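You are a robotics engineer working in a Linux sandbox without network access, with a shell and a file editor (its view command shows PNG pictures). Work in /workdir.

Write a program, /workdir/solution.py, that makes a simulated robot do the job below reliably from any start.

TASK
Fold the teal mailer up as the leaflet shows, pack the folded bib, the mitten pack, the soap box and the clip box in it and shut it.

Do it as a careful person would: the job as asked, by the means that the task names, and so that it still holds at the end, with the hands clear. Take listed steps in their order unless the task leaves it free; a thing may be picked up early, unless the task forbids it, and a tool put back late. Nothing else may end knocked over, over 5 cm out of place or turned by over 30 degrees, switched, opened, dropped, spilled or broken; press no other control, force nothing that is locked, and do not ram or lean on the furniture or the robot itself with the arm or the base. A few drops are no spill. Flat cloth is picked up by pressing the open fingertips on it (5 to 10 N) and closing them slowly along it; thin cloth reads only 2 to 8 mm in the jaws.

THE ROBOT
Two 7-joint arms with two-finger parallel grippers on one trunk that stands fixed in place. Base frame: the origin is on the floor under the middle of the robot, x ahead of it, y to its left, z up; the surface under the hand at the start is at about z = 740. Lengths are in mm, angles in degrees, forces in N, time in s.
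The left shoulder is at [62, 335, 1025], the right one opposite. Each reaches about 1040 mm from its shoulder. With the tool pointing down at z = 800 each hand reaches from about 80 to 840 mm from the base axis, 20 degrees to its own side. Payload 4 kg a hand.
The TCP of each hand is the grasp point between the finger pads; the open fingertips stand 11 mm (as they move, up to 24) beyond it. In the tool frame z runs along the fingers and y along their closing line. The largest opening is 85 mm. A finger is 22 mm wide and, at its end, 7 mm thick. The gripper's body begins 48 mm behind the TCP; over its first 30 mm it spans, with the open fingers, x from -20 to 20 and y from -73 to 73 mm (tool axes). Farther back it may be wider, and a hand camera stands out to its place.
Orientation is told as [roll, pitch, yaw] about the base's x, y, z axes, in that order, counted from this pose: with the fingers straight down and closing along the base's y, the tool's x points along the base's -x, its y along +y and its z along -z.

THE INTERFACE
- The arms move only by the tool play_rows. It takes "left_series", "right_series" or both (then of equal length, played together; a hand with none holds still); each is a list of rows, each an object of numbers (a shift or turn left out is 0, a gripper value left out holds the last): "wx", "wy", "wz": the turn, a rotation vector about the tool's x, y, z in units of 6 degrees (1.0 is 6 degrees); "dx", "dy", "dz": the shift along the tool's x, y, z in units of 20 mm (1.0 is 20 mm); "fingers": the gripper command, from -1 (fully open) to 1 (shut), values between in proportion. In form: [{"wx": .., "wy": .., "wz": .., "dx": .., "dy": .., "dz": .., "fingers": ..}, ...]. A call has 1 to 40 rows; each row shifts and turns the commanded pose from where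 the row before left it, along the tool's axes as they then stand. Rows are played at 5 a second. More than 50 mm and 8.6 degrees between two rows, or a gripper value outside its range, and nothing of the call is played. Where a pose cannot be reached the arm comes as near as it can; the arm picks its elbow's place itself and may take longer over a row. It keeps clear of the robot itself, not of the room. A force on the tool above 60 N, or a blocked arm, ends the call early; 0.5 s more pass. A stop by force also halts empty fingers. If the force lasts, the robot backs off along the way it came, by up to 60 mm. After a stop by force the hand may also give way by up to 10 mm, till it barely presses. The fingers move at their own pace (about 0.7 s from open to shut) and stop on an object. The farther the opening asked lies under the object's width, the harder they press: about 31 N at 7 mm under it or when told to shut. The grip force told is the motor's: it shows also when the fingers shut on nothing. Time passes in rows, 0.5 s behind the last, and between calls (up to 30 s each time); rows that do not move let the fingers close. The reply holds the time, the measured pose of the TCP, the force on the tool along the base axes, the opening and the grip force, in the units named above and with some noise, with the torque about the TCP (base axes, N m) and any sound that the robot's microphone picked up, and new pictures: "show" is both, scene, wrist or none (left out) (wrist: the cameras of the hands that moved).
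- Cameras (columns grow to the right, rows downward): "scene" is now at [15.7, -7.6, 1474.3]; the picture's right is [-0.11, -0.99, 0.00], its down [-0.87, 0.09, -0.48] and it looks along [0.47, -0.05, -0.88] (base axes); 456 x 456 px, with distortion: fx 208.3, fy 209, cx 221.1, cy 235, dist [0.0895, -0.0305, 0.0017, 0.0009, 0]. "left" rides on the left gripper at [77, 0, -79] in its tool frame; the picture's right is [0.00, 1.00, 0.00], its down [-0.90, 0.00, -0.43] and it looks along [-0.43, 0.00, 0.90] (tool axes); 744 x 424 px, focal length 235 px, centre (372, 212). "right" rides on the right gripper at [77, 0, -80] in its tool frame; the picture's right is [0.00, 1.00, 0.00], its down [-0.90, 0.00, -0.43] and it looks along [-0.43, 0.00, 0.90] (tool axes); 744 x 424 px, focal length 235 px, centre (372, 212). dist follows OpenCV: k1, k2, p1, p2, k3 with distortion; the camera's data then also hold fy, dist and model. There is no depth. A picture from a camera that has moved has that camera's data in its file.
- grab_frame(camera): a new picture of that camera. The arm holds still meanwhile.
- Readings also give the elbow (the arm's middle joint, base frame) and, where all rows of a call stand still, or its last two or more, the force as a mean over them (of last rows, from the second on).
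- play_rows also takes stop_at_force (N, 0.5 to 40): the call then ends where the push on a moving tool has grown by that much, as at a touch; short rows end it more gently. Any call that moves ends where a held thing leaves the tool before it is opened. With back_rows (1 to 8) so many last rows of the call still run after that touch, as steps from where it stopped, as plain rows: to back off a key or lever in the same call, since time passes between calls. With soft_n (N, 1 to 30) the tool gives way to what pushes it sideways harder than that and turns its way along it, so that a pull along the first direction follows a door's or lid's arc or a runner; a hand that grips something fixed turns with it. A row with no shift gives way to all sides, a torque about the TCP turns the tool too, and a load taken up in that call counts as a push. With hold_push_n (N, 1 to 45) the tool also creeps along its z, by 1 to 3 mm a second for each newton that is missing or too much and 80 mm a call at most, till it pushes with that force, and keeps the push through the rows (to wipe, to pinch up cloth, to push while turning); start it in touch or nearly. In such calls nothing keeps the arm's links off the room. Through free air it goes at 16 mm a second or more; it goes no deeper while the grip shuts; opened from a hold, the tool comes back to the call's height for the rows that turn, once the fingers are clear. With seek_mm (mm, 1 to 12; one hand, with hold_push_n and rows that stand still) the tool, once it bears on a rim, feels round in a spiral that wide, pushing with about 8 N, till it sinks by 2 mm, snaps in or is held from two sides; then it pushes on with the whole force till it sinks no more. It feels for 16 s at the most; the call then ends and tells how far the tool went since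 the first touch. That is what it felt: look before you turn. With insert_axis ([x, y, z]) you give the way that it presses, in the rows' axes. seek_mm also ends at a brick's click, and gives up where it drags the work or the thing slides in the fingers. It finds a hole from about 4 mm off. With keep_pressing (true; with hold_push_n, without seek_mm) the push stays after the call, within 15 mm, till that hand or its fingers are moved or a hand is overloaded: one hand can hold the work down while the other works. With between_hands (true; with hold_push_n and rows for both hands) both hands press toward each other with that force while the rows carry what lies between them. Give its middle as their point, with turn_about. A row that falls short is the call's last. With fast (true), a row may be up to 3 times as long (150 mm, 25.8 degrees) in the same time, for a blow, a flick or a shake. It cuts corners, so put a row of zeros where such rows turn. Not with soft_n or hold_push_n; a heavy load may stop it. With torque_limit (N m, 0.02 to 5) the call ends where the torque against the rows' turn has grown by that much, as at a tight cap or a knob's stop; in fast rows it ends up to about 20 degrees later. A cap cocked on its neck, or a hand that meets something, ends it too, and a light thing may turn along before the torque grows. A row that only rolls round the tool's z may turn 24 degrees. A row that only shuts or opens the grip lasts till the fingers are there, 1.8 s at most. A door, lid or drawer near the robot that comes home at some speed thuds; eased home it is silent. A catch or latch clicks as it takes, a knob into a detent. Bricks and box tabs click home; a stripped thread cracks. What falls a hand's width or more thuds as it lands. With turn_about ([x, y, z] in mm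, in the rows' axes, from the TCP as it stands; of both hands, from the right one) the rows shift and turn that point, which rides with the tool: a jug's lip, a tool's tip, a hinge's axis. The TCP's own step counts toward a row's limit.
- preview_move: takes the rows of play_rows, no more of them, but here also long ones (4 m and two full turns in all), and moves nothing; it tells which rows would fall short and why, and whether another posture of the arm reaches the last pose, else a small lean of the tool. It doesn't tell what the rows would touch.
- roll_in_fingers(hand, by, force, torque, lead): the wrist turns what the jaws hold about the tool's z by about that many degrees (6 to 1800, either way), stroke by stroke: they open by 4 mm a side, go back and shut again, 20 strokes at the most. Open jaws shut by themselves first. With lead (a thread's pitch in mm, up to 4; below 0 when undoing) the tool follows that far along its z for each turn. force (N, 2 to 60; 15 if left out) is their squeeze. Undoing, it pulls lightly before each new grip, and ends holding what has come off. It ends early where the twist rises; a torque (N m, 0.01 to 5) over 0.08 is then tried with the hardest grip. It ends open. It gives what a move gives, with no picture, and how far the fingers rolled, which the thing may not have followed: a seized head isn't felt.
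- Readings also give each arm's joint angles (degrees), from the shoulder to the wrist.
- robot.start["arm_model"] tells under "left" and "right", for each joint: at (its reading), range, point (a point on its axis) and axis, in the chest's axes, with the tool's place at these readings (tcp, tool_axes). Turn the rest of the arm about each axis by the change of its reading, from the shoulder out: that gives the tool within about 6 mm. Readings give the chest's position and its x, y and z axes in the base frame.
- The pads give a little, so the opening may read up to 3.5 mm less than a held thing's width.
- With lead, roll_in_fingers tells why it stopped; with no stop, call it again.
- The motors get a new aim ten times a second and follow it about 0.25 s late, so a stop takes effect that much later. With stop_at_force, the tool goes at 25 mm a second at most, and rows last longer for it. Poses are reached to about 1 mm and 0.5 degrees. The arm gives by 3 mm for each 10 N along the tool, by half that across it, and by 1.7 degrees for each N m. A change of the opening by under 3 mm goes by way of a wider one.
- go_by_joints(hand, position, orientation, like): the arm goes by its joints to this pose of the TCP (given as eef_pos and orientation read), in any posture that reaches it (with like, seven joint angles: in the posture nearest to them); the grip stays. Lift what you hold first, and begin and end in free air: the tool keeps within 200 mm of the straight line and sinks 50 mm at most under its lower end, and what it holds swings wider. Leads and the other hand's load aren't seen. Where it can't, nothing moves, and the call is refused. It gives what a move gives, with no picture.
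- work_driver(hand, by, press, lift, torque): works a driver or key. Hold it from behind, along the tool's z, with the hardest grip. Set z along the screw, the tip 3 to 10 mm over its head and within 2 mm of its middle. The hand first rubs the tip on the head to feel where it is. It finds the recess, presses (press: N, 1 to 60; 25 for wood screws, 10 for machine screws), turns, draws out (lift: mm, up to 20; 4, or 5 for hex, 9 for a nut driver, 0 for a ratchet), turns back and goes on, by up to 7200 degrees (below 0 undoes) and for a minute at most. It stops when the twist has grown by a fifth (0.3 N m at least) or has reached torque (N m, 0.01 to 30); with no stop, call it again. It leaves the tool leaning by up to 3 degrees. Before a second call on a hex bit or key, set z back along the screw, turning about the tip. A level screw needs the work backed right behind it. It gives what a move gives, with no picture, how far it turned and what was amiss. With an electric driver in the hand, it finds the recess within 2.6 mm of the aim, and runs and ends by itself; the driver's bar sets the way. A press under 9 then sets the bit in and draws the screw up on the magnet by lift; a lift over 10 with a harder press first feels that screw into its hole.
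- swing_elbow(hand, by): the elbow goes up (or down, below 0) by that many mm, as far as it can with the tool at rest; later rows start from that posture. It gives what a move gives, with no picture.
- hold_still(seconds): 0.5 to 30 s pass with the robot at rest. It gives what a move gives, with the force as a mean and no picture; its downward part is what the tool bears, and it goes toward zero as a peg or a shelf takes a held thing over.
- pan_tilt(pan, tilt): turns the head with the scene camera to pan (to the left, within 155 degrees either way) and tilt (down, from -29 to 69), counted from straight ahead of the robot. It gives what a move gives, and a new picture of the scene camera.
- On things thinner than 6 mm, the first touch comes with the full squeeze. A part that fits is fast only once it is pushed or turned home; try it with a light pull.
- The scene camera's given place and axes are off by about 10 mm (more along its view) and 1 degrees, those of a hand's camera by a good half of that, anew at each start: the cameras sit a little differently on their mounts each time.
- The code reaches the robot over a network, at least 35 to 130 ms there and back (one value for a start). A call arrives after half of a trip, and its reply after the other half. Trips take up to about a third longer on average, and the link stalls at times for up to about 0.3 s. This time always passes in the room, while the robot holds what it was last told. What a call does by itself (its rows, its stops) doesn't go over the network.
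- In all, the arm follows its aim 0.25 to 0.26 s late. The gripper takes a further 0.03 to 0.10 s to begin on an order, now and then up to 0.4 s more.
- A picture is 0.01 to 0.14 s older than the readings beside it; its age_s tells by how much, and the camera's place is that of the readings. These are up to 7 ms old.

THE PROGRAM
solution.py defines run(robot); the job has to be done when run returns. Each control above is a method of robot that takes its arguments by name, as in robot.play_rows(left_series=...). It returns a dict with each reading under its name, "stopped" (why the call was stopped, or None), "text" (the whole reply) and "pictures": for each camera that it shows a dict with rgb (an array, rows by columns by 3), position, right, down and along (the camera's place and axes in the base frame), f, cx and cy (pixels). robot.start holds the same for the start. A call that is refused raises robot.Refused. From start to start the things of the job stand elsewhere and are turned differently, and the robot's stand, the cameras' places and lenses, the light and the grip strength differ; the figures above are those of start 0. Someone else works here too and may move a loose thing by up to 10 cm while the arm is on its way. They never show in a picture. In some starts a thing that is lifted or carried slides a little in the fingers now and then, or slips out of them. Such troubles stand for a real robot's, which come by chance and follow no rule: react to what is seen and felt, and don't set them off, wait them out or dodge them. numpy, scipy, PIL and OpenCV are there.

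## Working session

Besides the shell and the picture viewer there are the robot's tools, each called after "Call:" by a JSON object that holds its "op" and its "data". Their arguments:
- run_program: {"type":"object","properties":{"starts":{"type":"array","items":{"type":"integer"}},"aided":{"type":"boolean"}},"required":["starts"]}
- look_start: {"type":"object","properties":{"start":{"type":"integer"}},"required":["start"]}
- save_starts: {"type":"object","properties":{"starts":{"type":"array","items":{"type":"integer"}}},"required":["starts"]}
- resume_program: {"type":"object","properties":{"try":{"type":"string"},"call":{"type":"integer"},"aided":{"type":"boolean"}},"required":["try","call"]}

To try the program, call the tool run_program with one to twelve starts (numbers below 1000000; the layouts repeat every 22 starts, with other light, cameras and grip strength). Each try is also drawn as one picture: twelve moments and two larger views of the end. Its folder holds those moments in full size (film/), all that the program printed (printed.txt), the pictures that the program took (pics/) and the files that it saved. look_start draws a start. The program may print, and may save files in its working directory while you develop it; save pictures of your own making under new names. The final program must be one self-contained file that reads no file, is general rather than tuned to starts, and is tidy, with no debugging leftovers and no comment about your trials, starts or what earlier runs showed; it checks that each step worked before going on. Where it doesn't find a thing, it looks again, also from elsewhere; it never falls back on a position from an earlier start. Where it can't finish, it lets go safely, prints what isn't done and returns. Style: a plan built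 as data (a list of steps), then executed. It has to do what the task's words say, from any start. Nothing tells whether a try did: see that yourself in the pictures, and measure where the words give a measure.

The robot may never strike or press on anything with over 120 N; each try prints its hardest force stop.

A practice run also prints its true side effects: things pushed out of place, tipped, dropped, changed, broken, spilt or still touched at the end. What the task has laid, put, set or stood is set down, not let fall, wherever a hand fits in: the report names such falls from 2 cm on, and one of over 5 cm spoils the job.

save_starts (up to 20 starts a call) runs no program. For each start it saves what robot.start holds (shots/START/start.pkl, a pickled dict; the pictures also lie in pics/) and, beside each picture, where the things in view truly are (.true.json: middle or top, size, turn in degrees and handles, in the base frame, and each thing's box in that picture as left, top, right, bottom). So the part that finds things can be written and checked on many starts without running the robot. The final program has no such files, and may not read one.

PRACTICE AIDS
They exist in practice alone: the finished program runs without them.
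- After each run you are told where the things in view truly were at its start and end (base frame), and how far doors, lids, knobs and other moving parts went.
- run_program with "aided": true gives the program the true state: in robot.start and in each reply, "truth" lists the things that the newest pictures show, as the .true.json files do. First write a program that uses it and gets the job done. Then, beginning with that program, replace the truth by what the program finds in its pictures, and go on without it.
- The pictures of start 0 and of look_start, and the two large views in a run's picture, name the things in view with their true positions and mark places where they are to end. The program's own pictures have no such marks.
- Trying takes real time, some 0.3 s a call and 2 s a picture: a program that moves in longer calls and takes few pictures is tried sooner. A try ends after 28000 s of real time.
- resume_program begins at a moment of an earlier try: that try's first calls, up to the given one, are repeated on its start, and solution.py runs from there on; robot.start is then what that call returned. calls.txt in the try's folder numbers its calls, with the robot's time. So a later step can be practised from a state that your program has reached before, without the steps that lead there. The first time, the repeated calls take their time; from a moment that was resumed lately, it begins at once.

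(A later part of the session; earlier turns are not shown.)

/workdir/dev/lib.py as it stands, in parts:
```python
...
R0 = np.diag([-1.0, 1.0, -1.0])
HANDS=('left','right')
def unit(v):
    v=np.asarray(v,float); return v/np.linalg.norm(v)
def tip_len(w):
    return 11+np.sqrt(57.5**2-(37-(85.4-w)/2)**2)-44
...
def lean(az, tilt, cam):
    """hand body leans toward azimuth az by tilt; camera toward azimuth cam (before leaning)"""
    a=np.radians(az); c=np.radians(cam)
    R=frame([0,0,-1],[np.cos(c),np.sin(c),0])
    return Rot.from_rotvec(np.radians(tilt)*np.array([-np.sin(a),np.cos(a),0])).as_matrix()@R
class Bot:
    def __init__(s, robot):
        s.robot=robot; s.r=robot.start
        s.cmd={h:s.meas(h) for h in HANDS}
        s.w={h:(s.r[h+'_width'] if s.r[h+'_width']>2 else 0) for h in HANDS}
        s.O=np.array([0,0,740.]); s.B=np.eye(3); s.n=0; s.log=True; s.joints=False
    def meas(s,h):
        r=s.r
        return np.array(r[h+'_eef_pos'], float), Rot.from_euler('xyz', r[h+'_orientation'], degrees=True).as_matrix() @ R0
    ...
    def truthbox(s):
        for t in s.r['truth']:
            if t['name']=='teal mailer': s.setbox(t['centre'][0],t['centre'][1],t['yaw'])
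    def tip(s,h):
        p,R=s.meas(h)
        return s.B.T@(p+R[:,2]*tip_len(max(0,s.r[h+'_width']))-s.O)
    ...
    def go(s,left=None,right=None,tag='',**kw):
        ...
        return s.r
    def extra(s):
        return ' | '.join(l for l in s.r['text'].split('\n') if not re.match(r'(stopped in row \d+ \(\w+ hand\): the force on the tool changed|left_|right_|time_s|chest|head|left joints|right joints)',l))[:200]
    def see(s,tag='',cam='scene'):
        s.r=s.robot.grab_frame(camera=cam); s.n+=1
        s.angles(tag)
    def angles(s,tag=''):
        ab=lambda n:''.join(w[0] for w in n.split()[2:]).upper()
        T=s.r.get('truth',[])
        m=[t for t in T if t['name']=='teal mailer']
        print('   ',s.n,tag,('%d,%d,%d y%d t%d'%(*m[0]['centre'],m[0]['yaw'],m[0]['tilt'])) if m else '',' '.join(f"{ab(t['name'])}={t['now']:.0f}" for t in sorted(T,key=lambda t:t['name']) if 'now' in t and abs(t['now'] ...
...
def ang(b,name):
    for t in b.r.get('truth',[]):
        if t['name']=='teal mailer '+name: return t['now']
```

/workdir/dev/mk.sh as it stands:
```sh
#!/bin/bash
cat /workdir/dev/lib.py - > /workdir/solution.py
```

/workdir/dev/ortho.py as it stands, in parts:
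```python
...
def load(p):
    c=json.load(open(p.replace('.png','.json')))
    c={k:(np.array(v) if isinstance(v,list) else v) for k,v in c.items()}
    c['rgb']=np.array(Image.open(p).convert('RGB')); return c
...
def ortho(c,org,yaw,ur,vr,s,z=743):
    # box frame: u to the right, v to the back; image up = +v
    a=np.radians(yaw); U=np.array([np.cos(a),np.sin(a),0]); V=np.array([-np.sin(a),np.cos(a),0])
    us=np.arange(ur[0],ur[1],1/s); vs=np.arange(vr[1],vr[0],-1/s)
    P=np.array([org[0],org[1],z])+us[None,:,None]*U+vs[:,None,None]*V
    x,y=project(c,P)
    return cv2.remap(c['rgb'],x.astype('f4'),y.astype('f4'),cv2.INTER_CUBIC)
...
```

Call:
{"op": "run_program", "data": {"starts": [20], "aided": true}}

```text
start 20: the program ran to its end; ended at 45 s after 29 calls; force stops 0; side effects: gift mailer is still touched; picture: runs/009_start20/film.png
truly, at the start (base frame, mm): teal mailer middle [562.0, -1.0, 741.0], turned -89.0 degrees; folded bib middle [711.0, 230.0, 748.0], turned -142.0 degrees; teal mailer inside top [566.0, -1.0, 743.0], turned -89.0 degrees; mitten pack middle [543.0, 352.0, 748.0], turned -77.0 degrees; soap box middle [512.0, -411.0, 749.0], turned 149.0 degrees; clip box middle [699.0, -221.0, 748.0], turned 49.0 degrees; teal mailer right inner wall middle [567.0, -205.0, 741.0], turned to 0.0 degrees (shut 90.0, open 0.0); teal mailer right wall top middle [566.0, -171.0, 741.0], turned to 0.0 degrees (shut 90.0, open 0.0); teal mailer right front ear middle [474.0, -130.0, 741.0], turned to -0.0 degrees (shut 90.0, open 0.0); teal mailer right outer wall middle [565.0, -136.0, 741.0], turned to -0.0 degrees (shut 90.0, open 0.0); teal mailer left front ear middle [468.0, 124.0, 741.0], turned to -0.0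 degrees (shut 90.0, open 0.0); teal mailer left wall top middle [557.0, 169.0, 741.0], turned to 0.0 degrees (shut 90.0, open 0.0); teal mailer left outer wall middle [558.0, 134.0, 741.0], turned to -0.0 degrees (shut 90.0, open 0.0); teal mailer left inner wall middle [556.0, 203.0, 741.0], turned to 0.0 degrees (shut 90.0, open 0.0); teal mailer right back ear middle [656.0, -125.0, 741.0], turned to 0.0 degrees (shut 90.0, open 0.0); teal mailer front wall middle [470.0, -3.0, 741.0], turned to 0.0 degrees (shut 90.0, open 0.0)
truly, at the end (base frame, mm): teal mailer middle [569.0, -3.0, 741.0], turned -88.0 degrees; folded bib middle [711.0, 230.0, 748.0], turned -142.0 degrees; teal mailer inside top [573.0, -3.0, 743.0], turned -88.0 degrees; mitten pack middle [543.0, 352.0, 748.0], turned -77.0 degrees; soap box middle [512.0, -411.0, 749.0], turned 149.0 degrees; clip box middle [699.0, -221.0, 748.0], turned 49.0 degrees; teal mailer front wall middle [477.0, -7.0, 742.0], turned to 0.0 degrees (shut 90.0, open 0.0); teal mailer back wall middle [661.0, 1.0, 742.0], turned to 0.0 degrees (shut 90.0, open 0.0); teal mailer right front ear middle [483.0, -133.0, 742.0], turned to 0.2 degrees (shut 90.0, open 0.0); teal mailer right outer wall middle [574.0, -138.0, 742.0], turned to 0.4 degrees (shut 90.0, open 0.0); teal mailer left outer wall middle [563.0, 132.0, 742.0], turned to 0.6 degrees (shut 90.0, open 0.0); teal mailer right back ear middle [665.0, -126.0, 742.0], turned to 0.4 degrees (shut 90.0, open 0.0); teal mailer left back ear middle [654.0, 128.0, 742.0], turned to 0.0 degrees (shut 90.0, open 0.0); teal mailer left front ear middle [473.0, 120.0, 742.0], turned to 0.1 degrees (shut 90.0, open 0.0); teal mailer lid middle [751.0, 5.0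, 742.0], turned to -0.1 degrees (shut 90.0, open 0.0); teal mailer right wall top middle [576.0, -173.0, 742.0], turned to -0.1 degrees (shut 90.0, open 0.0)
truly, parts that move: teal mailer right inner wall turns from 90 (shut) to 0 (open) degrees: 0 at the start, 0 to 0 on the way, 0 at the end; teal mailer right wall top turns from 90 (shut) to 0 (open) degrees: 0 at the start, -0.1 to 0 on the way, -0.1 at the end; teal mailer right front ear turns from 90 (shut) to 0 (open) degrees: -0 at the start, -0 to 0.2 on the way, 0.2 at the end; teal mailer right outer wall turns from 90 (shut) to 0 (open) degrees: -0 at the start, -0 to 0.4 on the way, 0.4 at the end; teal mailer left front ear turns from 90 (shut) to 0 (open) degrees: -0 at the start, -0 to 0.1 on the way, 0.1 at the end; teal mailer left wall top turns from 90 (shut) to 0 (open) degrees: 0 at the start, 0 to 0 on the way, 0 at the end; teal mailer left outer wall turns from 90 (shut) to 0 (open) degrees: -0 at the start, -0 to 0.8 on the way, 0.6 at the end; teal mailer left inner wall turns from 90 (shut) to 0 (open) degrees: 0 at the start, 0 to 0 on the way, 0 at the end
4  l tip[ 1.4 14.9  1.9] e[ 0.9 -1.  -4. ] 0.5 F[-4.7 -7.2 24.9] w82.3 oF[ 0.4 -0.7  0.2]  
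try 3 4 4
7  r tip[  29.4 -132.6    0.2] e[-0.5 -1.  -0.1] 0.1 F[-0.2 -2.6  1. ] w0.1 oF[-2.7 -5.8 23.2]  
8  r tip[  30.1 -126.2   20.1] e[0.1 1.4 0.1] 0.2 F[-0.9  0.5  0.1] w0.1 oF[-4.1 -3.2 24.3]  
    9  565,-2,741 y-88 t0 LOW=1
try 5 3 4
12  r tip[  29.8 -131.3    0.2] e[-0.2 -4.6 -0.1] 0.4 F[ 0.7 -7.7  2.6] w0.1 oF[-2.7 -3.6 25.7]  
13  r tip[  30.1 -122.6   19.5] e[ 0.2  0.9 -0.5] 0.1 F[ 0.9 -0.2  0.4] w0.1 oF[-2.4 -2.6 24.5]  
    14  567,-3,741 y-88 t0 LOW=1
try 3 8 8
17  r tip[  29.9 -137.3   -0.4] e[-0.1  0.3 -0.7] 0.1 F[-0.1  0.6  0.5] w0.1 oF[-1.5 -1.8 24.3]  
18  r tip[  29.  -128.7   20.7] e[-0.9  0.8  0.7] 0.2 F[ 1.  -0.   0.1] w0.1 oF[-1.3 -1.1 25.2]  
    19  567,-3,741 y-88 t0 LOW=1
try 7 3 4
22  r tip[  29.7 -129.5    0.5] e[-0.4 -6.5  0.2] 0.7 F[ 1.6 -9.8  3.1] w0.1 oF[-1.4 -0.7 23.8]  
23  r tip[  30.6 -118.8   19.5] e[ 0.6  1.1 -0.5] 0.1 F[-0.2 -0.1  0.4] w0.1 oF[-2.1  0.1 24.4]  
    24  569,-3,741 y-88 t0 
try 5 6 2
27  r tip[  30.2 -134.4   -0.1] e[ 0.2  0.1 -0.4] 0.0 F[-0.4 -0.8  0.6] w0.1 oF[-1.4  0.7 24.6]  
28  r tip[  29.1 -128.8   19.7] e[-0.8 -0.3 -0.3] 0.1 F[-0.4 -0.6 -0.1] w0.1 oF[-1.6  0.4 23.5]  
    29  569,-3,741 y-88 t0
```

```bash
cd /workdir && dev/mk.sh <<'EOF'
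def run(robot):
    b=Bot(robot); b.truthbox()
    L=lean(150,25,60)
    Rr=lean(-90,4,180)
    b.log=False
    b.go(left=[((-100,45,200),lean(0,0,0),80),((-20,15,120),lean(180,0,90),80)], right=[((60,-90,100),lean(0,0,-90),85),((90,-100,100),lean(-90,4,0),85)])
    b.go(left=[((-20,15,8),)])
    b.go(left=[((-20,15,-10),None,None,2)],stop_at_force=10)
    b.go(left=[(None,)]*6,hold_push_n=25,keep_pressing=True)
    U=75
    for pre,inw,sp in ((3,4,4),(5,3,4),(7,3,4),(5,8,2)):
        print('try',pre,inw,sp)
        b.log=False
        b.see(); b.truthbox()
        v=-123+42.6
        b.go(right=[((U,v-8,12),),((U,v-8,2.6),),(None,)])
        b.log=True
        b.go(right=[((U,v-2,2.6),),(None,)])
        b.go(right=[((U,v+pre,2.6),),(None,)],show='wrist')
        b.go(right=[((U,v+pre+inw*.3,8),None,None,sp)],show='wrist'); b.angles()
        b.go(right=[((U,v+pre+inw,22),None,None,sp)],show='wrist'); b.angles()
        if ang(b,'front wall')>8: break
    else: return
    for v2,z in ((15,30),(25,36)):
        b.go(right=[((U,v+v2,z),None,None,4)],show='wrist'); b.angles()
EOF
```

```text
(no output)
```

Call:
{"op": "run_program", "data": {"starts": [20], "aided": true}}

```text
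start 20: the program ran to its end; ended at 34 s after 28 calls; force stops 0; side effects: gift mailer is still touched; picture: runs/010_start20/film.png
truly, at the start (base frame, mm): teal mailer middle [562.0, -1.0, 741.0], turned -89.0 degrees; folded bib middle [711.0, 230.0, 748.0], turned -142.0 degrees; teal mailer inside top [566.0, -1.0, 743.0], turned -89.0 degrees; mitten pack middle [543.0, 352.0, 748.0], turned -77.0 degrees; soap box middle [512.0, -411.0, 749.0], turned 149.0 degrees; clip box middle [699.0, -221.0, 748.0], turned 49.0 degrees; teal mailer right inner wall middle [567.0, -205.0, 741.0], turned to 0.0 degrees (shut 90.0, open 0.0); teal mailer right wall top middle [566.0, -171.0, 741.0], turned to 0.0 degrees (shut 90.0, open 0.0); teal mailer right front ear middle [474.0, -130.0, 741.0], turned to -0.0 degrees (shut 90.0, open 0.0); teal mailer right outer wall middle [565.0, -136.0, 741.0], turned to -0.0 degrees (shut 90.0, open 0.0); teal mailer left front ear middle [468.0, 124.0, 741.0], turned to -0.0 degrees (shut 90.0, open 0.0); teal mailer left wall top middle [557.0, 169.0, 741.0], turned to 0.0 degrees (shut 90.0, open 0.0); teal mailer left outer wall middle [558.0, 134.0, 741.0], turned to -0.0 degrees (shut 90.0, open 0.0); teal mailer left inner wall middle [556.0, 203.0, 741.0], turned to 0.0 degrees (shut 90.0, open 0.0); teal mailer right back ear middle [656.0, -125.0, 741.0], turned to 0.0 degrees (shut 90.0, open 0.0); teal mailer front wall middle [470.0, -3.0, 741.0], turned to 0.0 degrees (shut 90.0, open 0.0)
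truly, at the end (base frame, mm): teal mailer middle [564.0, -2.0, 741.0], turned -88.0 degrees; folded bib middle [711.0, 230.0, 748.0], turned -142.0 degrees; teal mailer inside top [568.0, -2.0, 743.0], turned -88.0 degrees; mitten pack middle [543.0, 352.0, 748.0], turned -77.0 degrees; soap box middle [512.0, -411.0, 749.0], turned 149.0 degrees; clip box middle [699.0, -221.0, 748.0], turned 49.0 degrees; teal mailer right front ear middle [479.0, -132.0, 742.0], turned to 0.0 degrees (shut 90.0, open 0.0); teal mailer back wall middle [657.0, 2.0, 741.0], turned to 0.0 degrees (shut 90.0, open 0.0); teal mailer front wall middle [473.0, -5.0, 742.0], turned to 0.8 degrees (shut 90.0, open 0.0); teal mailer right outer wall middle [570.0, -137.0, 742.0], turned to 0.2 degrees (shut 90.0, open 0.0); teal mailer left outer wall middle [559.0, 133.0, 741.0], turned to 0.0 degrees (shut 90.0, open 0.0); teal mailer right wall top middle [571.0, -171.0, 742.0], turned to -0.0 degrees (shut 90.0, open 0.0); teal mailer left back ear middle [650.0, 129.0, 742.0], turned to 0.0 degrees (shut 90.0, open 0.0); teal mailer left wall top middle [558.0, 168.0, 742.0], turned to -0.0 degrees (shut 90.0, open 0.0); teal mailer left front ear middle [469.0, 122.0, 742.0], turned to 0.0 degrees (shut 90.0, open 0.0); teal mailer right inner wall middle [572.0, -206.0, 742.0], turned to -0.0 degrees (shut 90.0, open 0.0)
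truly, parts that move: teal mailer right inner wall turns from 90 (shut) to 0 (open) degrees: 0 at the start, 0 to 0 on the way, -0 at the end; teal mailer right wall top turns from 90 (shut) to 0 (open) degrees: 0 at the start, 0 to 0 on the way, -0 at the end; teal mailer right front ear turns from 90 (shut) to 0 (open) degrees: -0 at the start, -0 to -0 on the way, 0 at the end; teal mailer right outer wall turns from 90 (shut) to 0 (open) degrees: -0 at the start, -0 to 0.2 on the way, 0.2 at the end; teal mailer left front ear turns from 90 (shut) to 0 (open) degrees: -0 at the start, -0 to -0 on the way, 0 at the end; teal mailer left wall top turns from 90 (shut) to 0 (open) degrees: 0 at the start, 0 to 0 on the way, -0 at the end; teal mailer left outer wall turns from 90 (shut) to 0 (open) degrees: -0 at the start, -0 to -0 on the way, 0 at the end; teal mailer left inner wall turns from 90 (shut) to 0 (open) degrees: 0 at the start, 0 to 0 on the way, 0 at the end
t hand out of reach, approached as far as the arm can: row 2 (row 2: joint 7 at its end (1 is at the shoulder); short by 4.0 mm and 0.0 degrees)
    10  562,-1,741 y-89 t0 
try 5 3 4
    11  562,-1,741 y-89 t0 
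13  r tip[ 75.2 -86.    2.7] e[ 0.2 -3.6  0. ] 0.4 F[-0.5  0.6  2.6] w85.1 oF[-3.5 -6.4 24.9]  right hand out of reach, approached as far as the arm can: row 1 (row 1: joint 7 at its end (1 is at the shoulder); short by 4.0 mm and 0.0 degrees)
14  r tip[ 75.2 -85.9   2.7] e[  0.2 -10.5   0. ] 0.5 F[-1.2  0.3  2.1] w85.1 oF[-2.4 -6.1 25.2]  right hand out of reach, approached as far as the arm can: row 1 (row 1: joint 7 at its end (1 is at the shoulder); short by 6.0 mm and 0.0 degrees)
15  r tip[ 75.7 -84.9   7.5] e[  0.7 -10.4  -0.6] 0.4 F[0.1 0.4 0.1] w85.1 oF[-2.5 -6.5 25.1]  
    15  562,-1,741 y-89 t0 
16  r tip[ 77.2 -83.9  10.8] e[  2.3 -11.5 -11.3] 0.9 F[ 0.1 -0.9  0.2] w85.1 oF[-2.3 -6.3 24.3]  right hand out of reach, approached as far as the arm can: row 2 (row 2: joint 7 at its end (1 is at the shoulder); short by 4.0 mm and 0.0 degrees)
    16  562,-1,741 y-89 t0 
try 7 3 4
    17  562,-1,741 y-89 t0 
19  r tip[ 75.3 -82.3   3.1] e[0.3 0.1 0.4] 0.1 F[-0.5  0.5  0.4] w85.1 oF[-2.6 -7.2 24.8]  
20  r tip[ 75.  -81.4   2.8] e[-0.  -8.   0.1] 0.1 F[0.7 0.4 0. ] w85.1 oF[-2.5 -7.3 25.5]  right hand out of reach, approached as far as the arm can: row 1 (row 1: joint 7 at its end (1 is at the shoulder); short by 8.0 mm and 0.0 degrees)
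21  r tip[ 75.5 -81.2   8.2] e[ 0.5 -8.7  0.1] 0.1 F[ 0.1  0.5 -0.9] w85.1 oF[-2.  -6.3 24.8]  
    21  562,-1,741 y-89 t0 
22  r tip[ 76.2 -80.5  11.6] e[  1.2 -10.1 -10.5] 0.6 F[0.6 0.4 1. ] w85.1 oF[-2.5 -6.2 25.9]  right hand out of reach, approached as far as the arm can: row 2 (row 2: joint 7 at its end (1 is at the shoulder); short by 4.0 mm and 0.0 degrees)
    22  562,-1,741 y-89 t0 
try 5 8 2
    23  562,-1,741 y-89 t0 
25  r tip[ 75.3 -82.3   2.7] e[0.3 0.1 0. ] 0.2 F[ 0.5 -0.8  2.2] w85.1 oF[-1.6 -6.1 25.2]  
26  r tip[ 75.2 -80.1   2.7] e[ 0.2 -4.6  0. ] 0.5 F[-0.1 -3.3  2.7] w85.1 oF[-2.9 -6.7 25.3]  right hand out of reach, approached as far as the arm can: row 1 (row 1: joint 7 at its end (1 is at the shoulder); short by 4.0 mm and 0.0 degrees)
27  r tip[ 76.2 -78.6   5.3] e[ 1.2 -5.7 -2.8] 0.2 F[ 0.2 -2.6 -0.6] w85.1 oF[-2.2 -4.6 24. ]  
    27  564,-1,741 y-88 t0 FW=2
28  r tip[ 77.6 -73.8  16.6] e[ 2.6 -6.4 -5.5] 1.2 F[ 0.1 -0.   0.2] w85.1 oF[-3.1 -4.2 23. ]  
    28  564,-2,741 y-88 t0 FW=1
```

```bash
cd /workdir && cat > dev/kin.py <<'EOF'
import numpy as np, pickle
from scipy.spatial.transform import Rotation as Rot
CH=np.array([0,0,1024.8])
def rodr(a,t):
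    K=np.array([[0,-a[2],a[1]],[a[2],0,-a[0]],[-a[1],a[0],0]]); return np.eye(3)+np.sin(t)*K+(1-np.cos(t))*K@K
class Arm:
    def __init__(s,m):
        s.at=np.array(m['at']); s.rng=np.array(m['range']); s.P=np.array(m['point'])+CH
        s.A=np.array(m['axis']); s.A/=np.linalg.norm(s.A,axis=1)[:,None]
        s.tcp=np.array(m['tcp'])+CH; s.R=Rot.from_matrix(np.array(m['tool_axes']).T).as_matrix()
    def fk(s,q):
        R=np.eye(3); t=np.zeros(3); P=[]; A=[]
        for i in range(7):
            P.append(R@s.P[i]+t); A.append(R@s.A[i])
            Q=rodr(s.A[i],np.radians(q[i]-s.at[i])); t=t+R@(s.P[i]-Q@s.P[i]); R=R@Q
        return R@s.tcp+t,R@s.R,np.array(P),np.array(A)
    def ik(s,p,R,q,it=60,ref=None):
        q=np.array(q,float)
        for _ in range(it):
            x,S,P,A=s.fk(q)
            e=np.r_[(p-x)/300,Rot.from_matrix(R@S.T).as_rotvec()]
            J=np.vstack([np.cross(A,x-P).T/300,A.T])
            Ji=J.T@np.linalg.inv(J@J.T+1e-3*np.eye(6)); d=Ji@e
            if ref is not None: d+=0.1*(np.eye(7)-Ji@J)@np.radians(ref-q)
            d*=min(1,0.3/max(abs(d).max(),1e-9))
            q=np.clip(q+np.degrees(d),s.rng[:,0],s.rng[:,1])
            if ref is None and abs(e).max()<1e-4: break
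        x,S,P,A=s.fk(q)
        return q,np.linalg.norm(p-x),np.degrees(np.linalg.norm(Rot.from_matrix(R@S.T).as_rotvec()))
M=pickle.load(open('/workdir/shots/20/start.pkl','rb'))['arm_model']
ARM={h:Arm(M[h]) for h in M}
if __name__=='__main__':
    np.set_printoptions(suppress=True,precision=1)
    for h in ARM:
        x,S,P,A=ARM[h].fk(np.zeros(7)); print(h,x,'\n',S,'\n',P,'\n',A)
    x,S,P,A=ARM['left'].fk([-23.9, 95.5, -99.0, 98.9, 91.6, 74.6, 175.5]); print(x,P[3])
    x,S,P,A=ARM['right'].fk([7.4, 50.5, -43.2, 104.5, 47.7, 45.2, 104.9]); print(x,P[3])
EOF
python3 dev/kin.py; python3 -c "
from PIL import Image
W=Image.new('RGB',(1488,424))
import glob
fs=sorted(glob.glob('runs/010_start20/pics/*right.png'))
for i,f in enumerate(fs[-3:-1]): W.paste(Image.open(f).rotate(180),(i*744,0))
W.save('pics/a.png')"
```

```text
left [  59.9  328.7 2069.4] 
 [[-1. -0. -0.]
 [ 0. -1.  0.]
 [-0.  0.  1.]] 
 [[  60.   330.   896.4]
 [  60.   335.4 1024.8]
 [  60.   341.8 1235.2]
 [  60.   335.3 1445.5]
 [  60.   328.9 1654. ]
 [  59.9  328.8 1759.9]
 [  59.9  328.7 1927.4]] 
 [[ 0.  0. -1.]
 [ 0.  1.  0.]
 [-0.  0.  1.]
 [ 0.  1. -0.]
 [-0.  0.  1.]
 [ 0.  1. -0.]
 [-0.  0.  1.]]
right [  59.9 -328.6 2069.5] 
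 [[-1.  0. -0.]
 [-0. -1.  0.]
 [-0.  0.  1.]] 
 [[  60.  -330.   896.4]
 [  60.  -335.3 1024.8]
 [  60.  -341.8 1235.2]
 [  60.  -335.4 1445.5]
 [  60.  -329.  1653.9]
 [  59.9 -328.8 1760. ]
 [  59.9 -328.7 1927.5]] 
 [[ 0.  0.  1.]
 [ 0.  1.  0.]
 [ 0. -0. -1.]
 [ 0.  1. -0.]
 [ 0.  0. -1.]
 [ 0.  1. -0.]
 [ 0. -0. -1.]]
[545.6  84.6 770.2] [438.3 511.6 990.9]
[428.1 -73.6 768.4] [ 380.1 -295.6 1295.8]
```

View /workdir/pics/a.png

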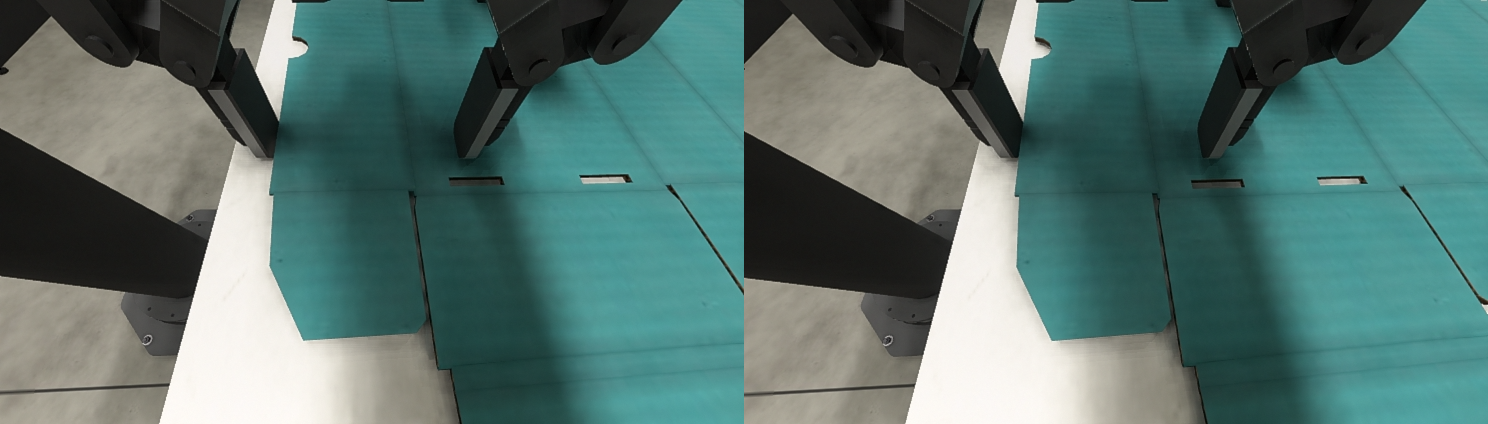

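```bash
cd /workdir && python3 - <<'EOF'
k=open('dev/kin.py').read()
k=k[k.index('CH='):k.index('M=pickle')]
s=open('dev/lib.py').read()
s=s.replace("class Bot:",k+'''SEED={'left':np.array([10,45,-30,80,20,70,0.]),'right':np.array([10,45,-30,80,20,70,0.])}
def posture(arm,h,p,R):
    best=None
    for j7 in (0,-120,120):
        q=SEED[h].copy(); q[6]=j7
        q,ep,ea=arm.ik(p,R,q)
        c=ep+ea*5+max(0,abs(q[6])-160)+abs(q[2]+30)*0.05
        if best is None or c<best[0]: best=(c,q,ep,ea)
    return best[1:]
class Bot:''')
s=s.replace("s.log=True; s.joints=False","s.log=True; s.joints=False\n        s.arm={h:Arm(ARM_MODEL[h]) for h in HANDS}")
import pickle
s=s.replace("HANDS=('left','right')","HANDS=('left','right')\nARM_MODEL="+repr(pickle.load(open('shots/20/start.pkl','rb'))['arm_model']))
s=s.replace("    def extra(s):",'''    def jump(s,h,t,S,w=None):
        if w is not None and w!=s.w[h]:
            lg=s.log; s.log=False; s.go(**{h:[(None,None,w)]}); s.log=lg
        R=s.B@S; p=s.O+s.B@np.array(t,float)-R[:,2]*tip_len(s.w[h])
        q,ep,ea=posture(s.arm[h],h,p,R)
        o=Rot.from_matrix(R@R0).as_euler('xyz',degrees=True)
        s.r=s.robot.go_by_joints(hand=h,position=[float(v) for v in p],orientation=[float(v) for v in o],like=[float(v) for v in q]); s.n+=1
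        s.cmd[h]=s.meas(h)
        if s.log or ep>1: print(s.n,'jump',h,np.round(s.tip(h),1),np.round(q),round(ep,1),np.round(s.r[h+'_joint angles']),s.extra())
    def extra(s):''')
open('dev/lib.py','w').write(s)
EOF
dev/mk.sh <<'EOF'
def run(robot):
    b=Bot(robot); b.truthbox()
    b.jump('left',(-50,15,120),lean(170,25,0),0)
    b.jump('right',(75,-90,100),lean(-90,4,0),85)
    b.log=False
    b.go(left=[((-50,15,14),)])
    b.go(left=[((-50,15,-10),None,None,2)],stop_at_force=10)
    b.log=True
    b.go(left=[(None,)]*6,hold_push_n=25,keep_pressing=True)
    b.log=False
    b.go(left=[((-50,15,100),)])
    b.jump('left',(-30,25,120),lean(180,0,90),80)
    b.go(left=[((-30,25,8),)])
    b.go(left=[((-30,25,-10),None,None,2)],stop_at_force=10)
    b.go(left=[(None,)]*6,hold_push_n=25,keep_pressing=True)
    U=75
    for pre,inw,sp in ((3,4,4),(5,3,4),(7,3,4),(5,8,2)):
        print('try',pre,inw,sp)
        b.log=False
        b.see(); b.truthbox()
        v=-124+42.6
        b.go(right=[((U,v-8,12),),((U,v-8,3),),(None,)])
        b.log=True
        b.go(right=[((U,v-2,3),),(None,)])
        b.go(right=[((U,v+pre,3),),(None,)])
        b.go(right=[((U,v+pre+inw*.3,8),None,None,sp)],show='wrist'); b.angles()
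        b.go(right=[((U,v+pre+inw,22),None,None,sp)],show='wrist'); b.angles()
        if ang(b,'front wall')>8: break
    else: return
    for v2,z in ((15,30),(25,36)):
        b.go(right=[((U,v+v2,z),None,None,4)],show='wrist'); b.angles()
EOF
```

```text
(no output)
```

Call:
{"op": "run_program", "data": {"starts": [20], "aided": true}}

```text
start 20: the program ran to its end; ended at 68 s after 37 calls; force stops 0; side effects: gift mailer is still touched; picture: runs/011_start20/film.png
truly, at the start (base frame, mm): teal mailer middle [562.0, -1.0, 741.0], turned -89.0 degrees; folded bib middle [711.0, 230.0, 748.0], turned -142.0 degrees; teal mailer inside top [566.0, -1.0, 743.0], turned -89.0 degrees; mitten pack middle [543.0, 352.0, 748.0], turned -77.0 degrees; soap box middle [512.0, -411.0, 749.0], turned 149.0 degrees; clip box middle [699.0, -221.0, 748.0], turned 49.0 degrees; teal mailer right inner wall middle [567.0, -205.0, 741.0], turned to 0.0 degrees (shut 90.0, open 0.0); teal mailer right wall top middle [566.0, -171.0, 741.0], turned to 0.0 degrees (shut 90.0, open 0.0); teal mailer right front ear middle [474.0, -130.0, 741.0], turned to -0.0 degrees (shut 90.0, open 0.0); teal mailer right outer wall middle [565.0, -136.0, 741.0], turned to -0.0 degrees (shut 90.0, open 0.0); teal mailer left front ear middle [468.0, 124.0, 741.0], turned to -0.0 degrees (shut 90.0, open 0.0); teal mailer left wall top middle [557.0, 169.0, 741.0], turned to 0.0 degrees (shut 90.0, open 0.0); teal mailer left outer wall middle [558.0, 134.0, 741.0], turned to -0.0 degrees (shut 90.0, open 0.0); teal mailer left inner wall middle [556.0, 203.0, 741.0], turned to 0.0 degrees (shut 90.0, open 0.0); teal mailer right back ear middle [656.0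, -125.0, 741.0], turned to 0.0 degrees (shut 90.0, open 0.0); teal mailer front wall middle [470.0, -3.0, 741.0], turned to 0.0 degrees (shut 90.0, open 0.0)
truly, at the end (base frame, mm): teal mailer middle [565.0, -4.0, 741.0], turned -88.0 degrees; folded bib middle [711.0, 230.0, 748.0], turned -142.0 degrees; teal mailer inside top [569.0, -4.0, 743.0], turned -88.0 degrees; mitten pack middle [543.0, 352.0, 748.0], turned -77.0 degrees; soap box middle [512.0, -411.0, 749.0], turned 149.0 degrees; clip box middle [699.0, -221.0, 748.0], turned 49.0 degrees; teal mailer right front ear middle [478.0, -134.0, 742.0], turned to 0.0 degrees (shut 90.0, open 0.0); teal mailer back wall middle [657.0, -1.0, 741.0], turned to 0.0 degrees (shut 90.0, open 0.0); teal mailer front wall middle [473.0, -7.0, 741.0], turned to 0.0 degrees (shut 90.0, open 0.0); teal mailer right outer wall middle [569.0, -139.0, 742.0], turned to 0.3 degrees (shut 90.0, open 0.0); teal mailer left outer wall middle [561.0, 131.0, 741.0], turned to 0.0 degrees (shut 90.0, open 0.0); teal mailer left back ear middle [652.0, 125.0, 742.0], turned to 0.0 degrees (shut 90.0, open 0.0); teal mailer right wall top middle [570.0, -174.0, 742.0], turned to -0.0 degrees (shut 90.0, open 0.0); teal mailer left wall top middle [560.0, 166.0, 742.0], turned to -0.0 degrees (shut 90.0, open 0.0); teal mailer right inner wall middle [571.0, -208.0, 742.0], turned to -0.0 degrees (shut 90.0, open 0.0); teal mailer left front ear middle [471.0, 120.0, 741.0], turned to 0.0 degrees (shut 90.0, open 0.0)
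truly, parts that move: teal mailer right inner wall turns from 90 (shut) to 0 (open) degrees: 0 at the start, 0 to 0 on the way, -0 at the end; teal mailer right wall top turns from 90 (shut) to 0 (open) degrees: 0 at the start, 0 to 0 on the way, -0 at the end; teal mailer right front ear turns from 90 (shut) to 0 (open) degrees: -0 at the start, -0 to -0 on the way, 0 at the end; teal mailer right outer wall turns from 90 (shut) to 0 (open) degrees: -0 at the start, -0 to 0.3 on the way, 0.3 at the end; teal mailer left front ear turns from 90 (shut) to 0 (open) degrees: -0 at the start, -0 to -0 on the way, 0 at the end; teal mailer left wall top turns from 90 (shut) to 0 (open) degrees: 0 at the start, 0 to 0 on the way, -0 at the end; teal mailer left outer wall turns from 90 (shut) to 0 (open) degrees: -0 at the start, -0 to -0 on the way, 0 at the end; teal mailer left inner wall turns from 90 (shut) to 0 (open) degrees: 0 at the start, 0 to 0 on the way, -0 at the end
2 jump left [-50.2  14.9 119.4] [  2.  46. -23.  78. -10.  55.  76.] 0.0 [  2.  46. -24.  78. -10.  55.  76.] 
4 jump right [ 74.7 -89.9  99.9] [  17.   37.  -25.   98.   23.   47. -141.] 0.0 [  17.   37.  -24.   98.   22.   47. -141.] 
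7  l tip[-46.3  17.5   6.5] e[ 3.6  2.4 -0.7] 0.6 F[-7.8 -4.5 23.9] w0.0 oF[-0.1  0.2 -0.2]  
try 3 4 4
    14  564,-4,741 y-88 t0 
16  r tip[ 75.  -83.3   4. ] e[0.  0.1 0.9] 0.0 F[-0.1  0.3 -0.2] w85.1 oF[-3.2 -5.7 24.6]  
17  r tip[ 75.1 -79.    5.1] e[ 0.1 -0.6  2. ] 0.2 F[ 0.1 -0.5  2.6] w85.1 oF[-2.6 -6.3 25.1]  
18  r tip[ 75.1 -76.9   8.3] e[0.1 0.3 0.2] 0.0 F[-0.  -0.1  0. ] w85.1 oF[-2.5 -6.8 26. ]  
    18  564,-4,741 y-88 t0 
19  r tip[ 74.6 -74.8  23. ] e[-0.4 -0.4  0.9] 0.0 F[-0.2  0.6  0. ] w85.1 oF[-1.9 -6.9 24.4]  
    19  564,-4,741 y-88 t0 
try 5 3 4
    20  564,-4,741 y-88 t0 
22  r tip[ 75.3 -83.8   3.3] e[ 0.3 -0.4  0.2] 0.0 F[0.  0.2 0. ] w85.1 oF[-3.6 -6.7 23.8]  
23  r tip[ 75.3 -76.9   5.1] e[ 0.4 -0.4  2. ] 0.3 F[-0.2 -1.5  4.1] w85.1 oF[-3.1 -5.9 24.7]  
24  r tip[ 75.3 -76.    7.9] e[ 0.3 -0.5 -0.2] 0.0 F[ 0.1  0.8 -0.9] w85.1 oF[-4.5 -6.8 24.7]  
    24  564,-4,741 y-88 t0 
25  r tip[ 75.3 -73.6  22.9] e[ 0.3 -0.2  0.8] 0.0 F[ 0.1  0.6 -0.2] w85.1 oF[-2.7 -5.7 24.1]  
    25  564,-4,741 y-88 t0 
try 7 3 4
    26  564,-4,741 y-88 t0 
28  r tip[ 75.3 -83.7   3.2] e[ 0.3 -0.3  0.1] 0.0 F[ 0.8 -0.2 -0.1] w85.1 oF[-3.4 -6.6 24.8]  
29  r tip[ 75.5 -75.4   5.1] e[ 0.5 -0.9  2. ] 0.3 F[ 0.1 -2.6  3.5] w85.1 oF[-2.3 -5.6 24.9]  
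30  r tip[ 75.8 -73.2   8.6] e[0.8 0.3 0.5] 0.0 F[-0.1 -0.3  0.7] w85.1 oF[-2.3 -5.5 23.3]  
    30  565,-4,741 y-88 t0 
31  r tip[ 75.6 -71.2  22.8] e[0.6 0.2 0.7] 0.1 F[ 0.2 -0.6  0. ] w85.1 oF[-3.3 -5.8 24.9]  
    31  565,-4,741 y-88 t0 
try 5 8 2
    32  565,-4,741 y-88 t0 
34  r tip[ 75.5 -83.7   2.8] e[ 0.5 -0.3 -0.3] 0.0 F[ 0.3 -0.4 -0.9] w85.1 oF[-3.4 -5.1 23.5]  
35  r tip[ 75.6 -75.9   5.3] e[0.6 0.6 2.2] 0.2 F[-0.3 -1.1  4.2] w85.1 oF[-2.8 -6.3 24.5]  
36  r tip[ 75.8 -73.7   8.1] e[0.8 0.3 0. ] 0.0 F[-0.2  0.6  0.5] w85.1 oF[-2.9 -4.9 24.1]  
    36  565,-4,741 y-88 t0 
37  r tip[ 75.4 -68.8  23.1] e[ 0.4 -0.4  1. ] 0.0 F[ 0.3 -0.2 -0.3] w85.1 oF[-3.5 -6.1 24.9]  
    37  565,-4,741 y-88 t0
```

```bash
cd /workdir && cat >> dev/lib.py <<'EOF'
def mf(b,h):
    return b.B.T@np.array(b.r.get(h+'_mean force',b.r[h+'_wrist_force']))
EOF
dev/mk.sh <<'EOF'
def lift(b,h,P,d,pre,path,zc=-1.0):
    P=np.array(P,float); d=np.array(d,float); Z=np.array([0,0,1.])
    b.log=False
    b.go(**{h:[(P-d*8+Z*10,),(P-d*8+Z*zc,),(None,)]})
    out=[]
    for a,z in [(pre,zc)]+[(pre+i,z) for i,z in path]:
        b.go(**{h:[(P+d*a+Z*z,None,None,3),(None,),(None,),(None,)]})
        t=b.tip(h); F=mf(b,h)
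        out.append(f"({(t-P)@d:.1f},{t[2]:.1f}|{-F@d:.1f},{F[2]:.1f})")
    print(' '.join(out)); b.see()
def run(robot):
    b=Bot(robot); b.truthbox(); b.log=False
    b.jump('left',(-20,10,120),lean(180,0,90),80)
    b.jump('right',(0,-140,100),lean(-90,0,-90),0)
    b.go(left=[((-20,10,8),)])
    b.go(left=[((-20,10,-10),None,None,2)],stop_at_force=10)
    b.go(left=[(None,)]*6,hold_push_n=25,keep_pressing=True)
    for pre in (3,6):
        b.see(); b.truthbox()
        lift(b,'right',(-25,-134,0),(0,1,0),pre,[(0,2),(0,5),(1,8),(1.5,11),(2,14),(3,17),(5,20),(8,23)])
        b.go(right=[((-25,-150,30),)]); b.see('free')
    b.go(right=[((100,-150,100),)])
    b.jump('right',(260,0,100),lean(0,0,180),0)
    for pre in (2,4):
        b.see(); b.truthbox()
        lift(b,'right',(232.5+11,0,0),(-1,0,0),pre,[(0,2),(0,5),(0.5,8),(1,11),(1.5,14),(2,17),(3,20),(4,25),(6,30),(10,35)])
        b.go(right=[((265,0,40),)]); b.see('free')
EOF
```

```text
(no output)
```

Call:
{"op": "run_program", "data": {"starts": [20], "aided": true}}

```text
start 20: the program ran to its end; ended at 105 s after 69 calls; force stops 0; side effects: gift mailer is still touched; picture: runs/012_start20/film.png
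truly, at the start (base frame, mm): teal mailer middle [562.0, -1.0, 741.0], turned -89.0 degrees; folded bib middle [711.0, 230.0, 748.0], turned -142.0 degrees; teal mailer inside top [566.0, -1.0, 743.0], turned -89.0 degrees; mitten pack middle [543.0, 352.0, 748.0], turned -77.0 degrees; soap box middle [512.0, -411.0, 749.0], turned 149.0 degrees; clip box middle [699.0, -221.0, 748.0], turned 49.0 degrees; teal mailer right inner wall middle [567.0, -205.0, 741.0], turned to 0.0 degrees (shut 90.0, open 0.0); teal mailer right wall top middle [566.0, -171.0, 741.0], turned to 0.0 degrees (shut 90.0, open 0.0); teal mailer right front ear middle [474.0, -130.0, 741.0], turned to -0.0 degrees (shut 90.0, open 0.0); teal mailer right outer wall middle [565.0, -136.0, 741.0], turned to -0.0 degrees (shut 90.0, open 0.0); teal mailer left front ear middle [468.0, 124.0, 741.0], turned to -0.0 degrees (shut 90.0, open 0.0); teal mailer left wall top middle [557.0, 169.0, 741.0], turned to 0.0 degrees (shut 90.0, open 0.0); teal mailer left outer wall middle [558.0, 134.0, 741.0], turned to -0.0 degrees (shut 90.0, open 0.0); teal mailer left inner wall middle [556.0, 203.0, 741.0], turned to 0.0 degrees (shut 90.0, open 0.0); teal mailer right back ear middle [656.0, -125.0, 741.0], turned to 0.0 degrees (shut 90.0, open 0.0); teal mailer front wall middle [470.0, -3.0, 741.0], turned to 0.0 degrees (shut 90.0, open 0.0)
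truly, at the end (base frame, mm): teal mailer middle [566.0, -1.0, 741.0], turned -89.0 degrees; folded bib middle [711.0, 230.0, 748.0], turned -142.0 degrees; teal mailer inside top [570.0, -1.0, 743.0], turned -89.0 degrees; mitten pack middle [543.0, 352.0, 748.0], turned -77.0 degrees; soap box middle [512.0, -411.0, 749.0], turned 149.0 degrees; clip box middle [699.0, -221.0, 748.0], turned 49.0 degrees; teal mailer back wall middle [658.0, 1.0, 741.0], turned to 0.0 degrees (shut 90.0, open 0.0); teal mailer right inner wall middle [570.0, -205.0, 744.0], turned to 1.0 degrees (shut 90.0, open 0.0); teal mailer front wall middle [474.0, -3.0, 742.0], turned to 0.0 degrees (shut 90.0, open 0.0); teal mailer right wall top middle [570.0, -171.0, 742.0], turned to 2.9 degrees (shut 90.0, open 0.0); teal mailer left outer wall middle [563.0, 134.0, 742.0], turned to 0.4 degrees (shut 90.0, open 0.0); teal mailer left back ear middle [654.0, 128.0, 742.0], turned to 0.2 degrees (shut 90.0, open 0.0); teal mailer right outer wall middle [569.0, -136.0, 741.0], turned to 0.0 degrees (shut 90.0, open 0.0); teal mailer left front ear middle [473.0, 124.0, 742.0], turned to 0.1 degrees (shut 90.0, open 0.0); teal mailer left wall top middle [562.0, 169.0, 742.0], turned to -0.0 degrees (shut 90.0, open 0.0); teal mailer right back ear middle [659.0, -126.0, 742.0], turned to 0.3 degrees (shut 90.0, open 0.0)
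truly, parts that move: teal mailer right inner wall turns from 90 (shut) to 0 (open) degrees: 0 at the start, 0 to 15.3 on the way, 1 at the end; teal mailer right wall top turns from 90 (shut) to 0 (open) degrees: 0 at the start, -0.1 to 17.6 on the way, 2.9 at the end; teal mailer right front ear turns from 90 (shut) to 0 (open) degrees: -0 at the start, -0 to 0.3 on the way, 0.2 at the end; teal mailer right outer wall turns from 90 (shut) to 0 (open) degrees: -0 at the start, -0 to 4.8 on the way, 0 at the end; teal mailer left front ear turns from 90 (shut) to 0 (open) degrees: -0 at the start, -0 to 0.1 on the way, 0.1 at the end; teal mailer left wall top turns from 90 (shut) to 0 (open) degrees: 0 at the start, 0 to 0 on the way, -0 at the end; teal mailer left outer wall turns from 90 (shut) to 0 (open) degrees: -0 at the start, -0 to 0.5 on the way, 0.4 at the end; teal mailer left inner wall turns from 90 (shut) to 0 (open) degrees: 0 at the start, 0 to 0 on the way, 0 at the end
    8  562,0,741 y-89 t0 
(-0.1,-0.2|4.5,3.3) (0.8,0.8|2.7,-0.2) (0.9,2.8|2.5,-1.2) (1.1,6.3|2.4,-0.2) (3.7,10.7|-0.0,-0.1) (4.2,14.2|0.1,-0.0) (5.2,17.3|0.0,0.2) (7.1,20.4|0.3,-0.5) (10.4,23.0|0.0,0.2)
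    19  564,-1,741 y-89 t0 
    21 free 564,-1,741 y-89 t0 
    22  564,-1,741 y-89 t0 
(1.0,-0.4|6.4,3.9) (1.0,0.3|4.6,-0.4) (1.1,2.6|5.4,-1.0) (1.4,5.0|5.4,-1.7) (2.0,8.3|5.4,-1.9) (2.3,11.2|5.1,-1.6) (8.1,16.5|-0.0,-0.1) (9.8,19.5|-0.1,-0.0) (13.4,23.0|-0.2,0.0)
    33  566,-1,741 y-89 t0 
    35 free 566,-2,741 y-89 t0 
    38  566,-2,741 y-89 t0 
(-1.1,-0.2|3.7,2.7) (-0.8,1.4|4.3,0.1) (-1.0,4.2|4.2,0.1) (-0.5,6.7|4.0,-0.1) (-0.4,10.3|4.3,0.2) (-0.3,13.1|5.0,0.1) (0.2,15.5|5.6,0.2) (0.8,19.4|6.1,0.6) (2.2,24.2|5.0,0.9) (3.7,29.7|5.5,1.1) (6.8,34.6|6.8,1.8)
    51  566,-1,741 y-89 t0 RIW=13 ROW=4 RWT=13
    53 free 566,-1,741 y-89 t0 
    54  566,-1,741 y-89 t0 
(-1.9,-0.1|5.2,1.7) (-2.0,1.7|4.6,0.1) (-1.8,5.1|6.1,0.4) (-1.3,8.4|6.2,0.3) (-1.4,11.3|6.3,0.5) (-0.8,14.9|6.2,0.5) (-0.0,17.4|6.4,0.8) (0.8,20.7|7.2,1.0) (2.1,25.8|5.9,1.0) (4.2,30.6|6.7,1.8) (8.2,36.2|7.2,2.0)
    67  566,-1,741 y-89 t0 RIW=15 ROW=1 RWT=18
    69 free 566,-1,741 y-89 t0 RIW=1 RWT=3
```

```bash
cd /workdir
dev/mk.sh <<'EOF'
def hold(b,h,u,v,n=25):
    b.go(**{h:[((u,v,14),)]})
    b.go(**{h:[((u,v,-10),None,None,2)]},stop_at_force=6)
    b.go(**{h:[(None,)]*6},hold_push_n=n,keep_pressing=True)
def run(robot):
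    b=Bot(robot); b.truthbox(); b.log=False
    b.jump('left',(-30,20,120),lean(160,35,0),0)
    b.jump('right',(30,-145,100),lean(-90,0,-90),0)
    hold(b,'left',-30,20)
    for pre,inw,sp in ((6,5,6),(8,5,10),(8,8,4)):
        b.see(); b.truthbox(); b.log=False
        b.go(right=[((25,-142,10),),((25,-142,-1.5),),(None,)])
        b.log=True
        b.go(right=[((25,-134+pre,-1.5),None,None,3),(None,),(None,)])
        b.go(right=[((25,-134+pre+inw*.3,12),None,None,sp),((25,-134+pre+inw,25),None,None,sp)]); b.see()
        if ang(b,'front wall')>8: break
    else: return
    b.go(right=[((25,-112,27),None,None,4)]); b.see()
    b.go(right=[((25,-108,24),lean(-70,45,-90),None,5)]); b.see(tag='tilted')
    if ang(b,'front wall')<8: return
    for v,z in ((-95,30),(-80,40),(-68,45),(-55,48),(-45,45),(-35,42)):
        b.log=True
        b.go(right=[((25,v,z),None,None,5),(None,),(None,)]); b.see(tag='held')
        b.log=False
        b.go(right=[((25,v-35,z-10),None,None,10),(None,),(None,)]); b.see(tag='free')
    robot.hold_still(seconds=20); b.see(tag='later')
EOF
```

```text
(no output)
```

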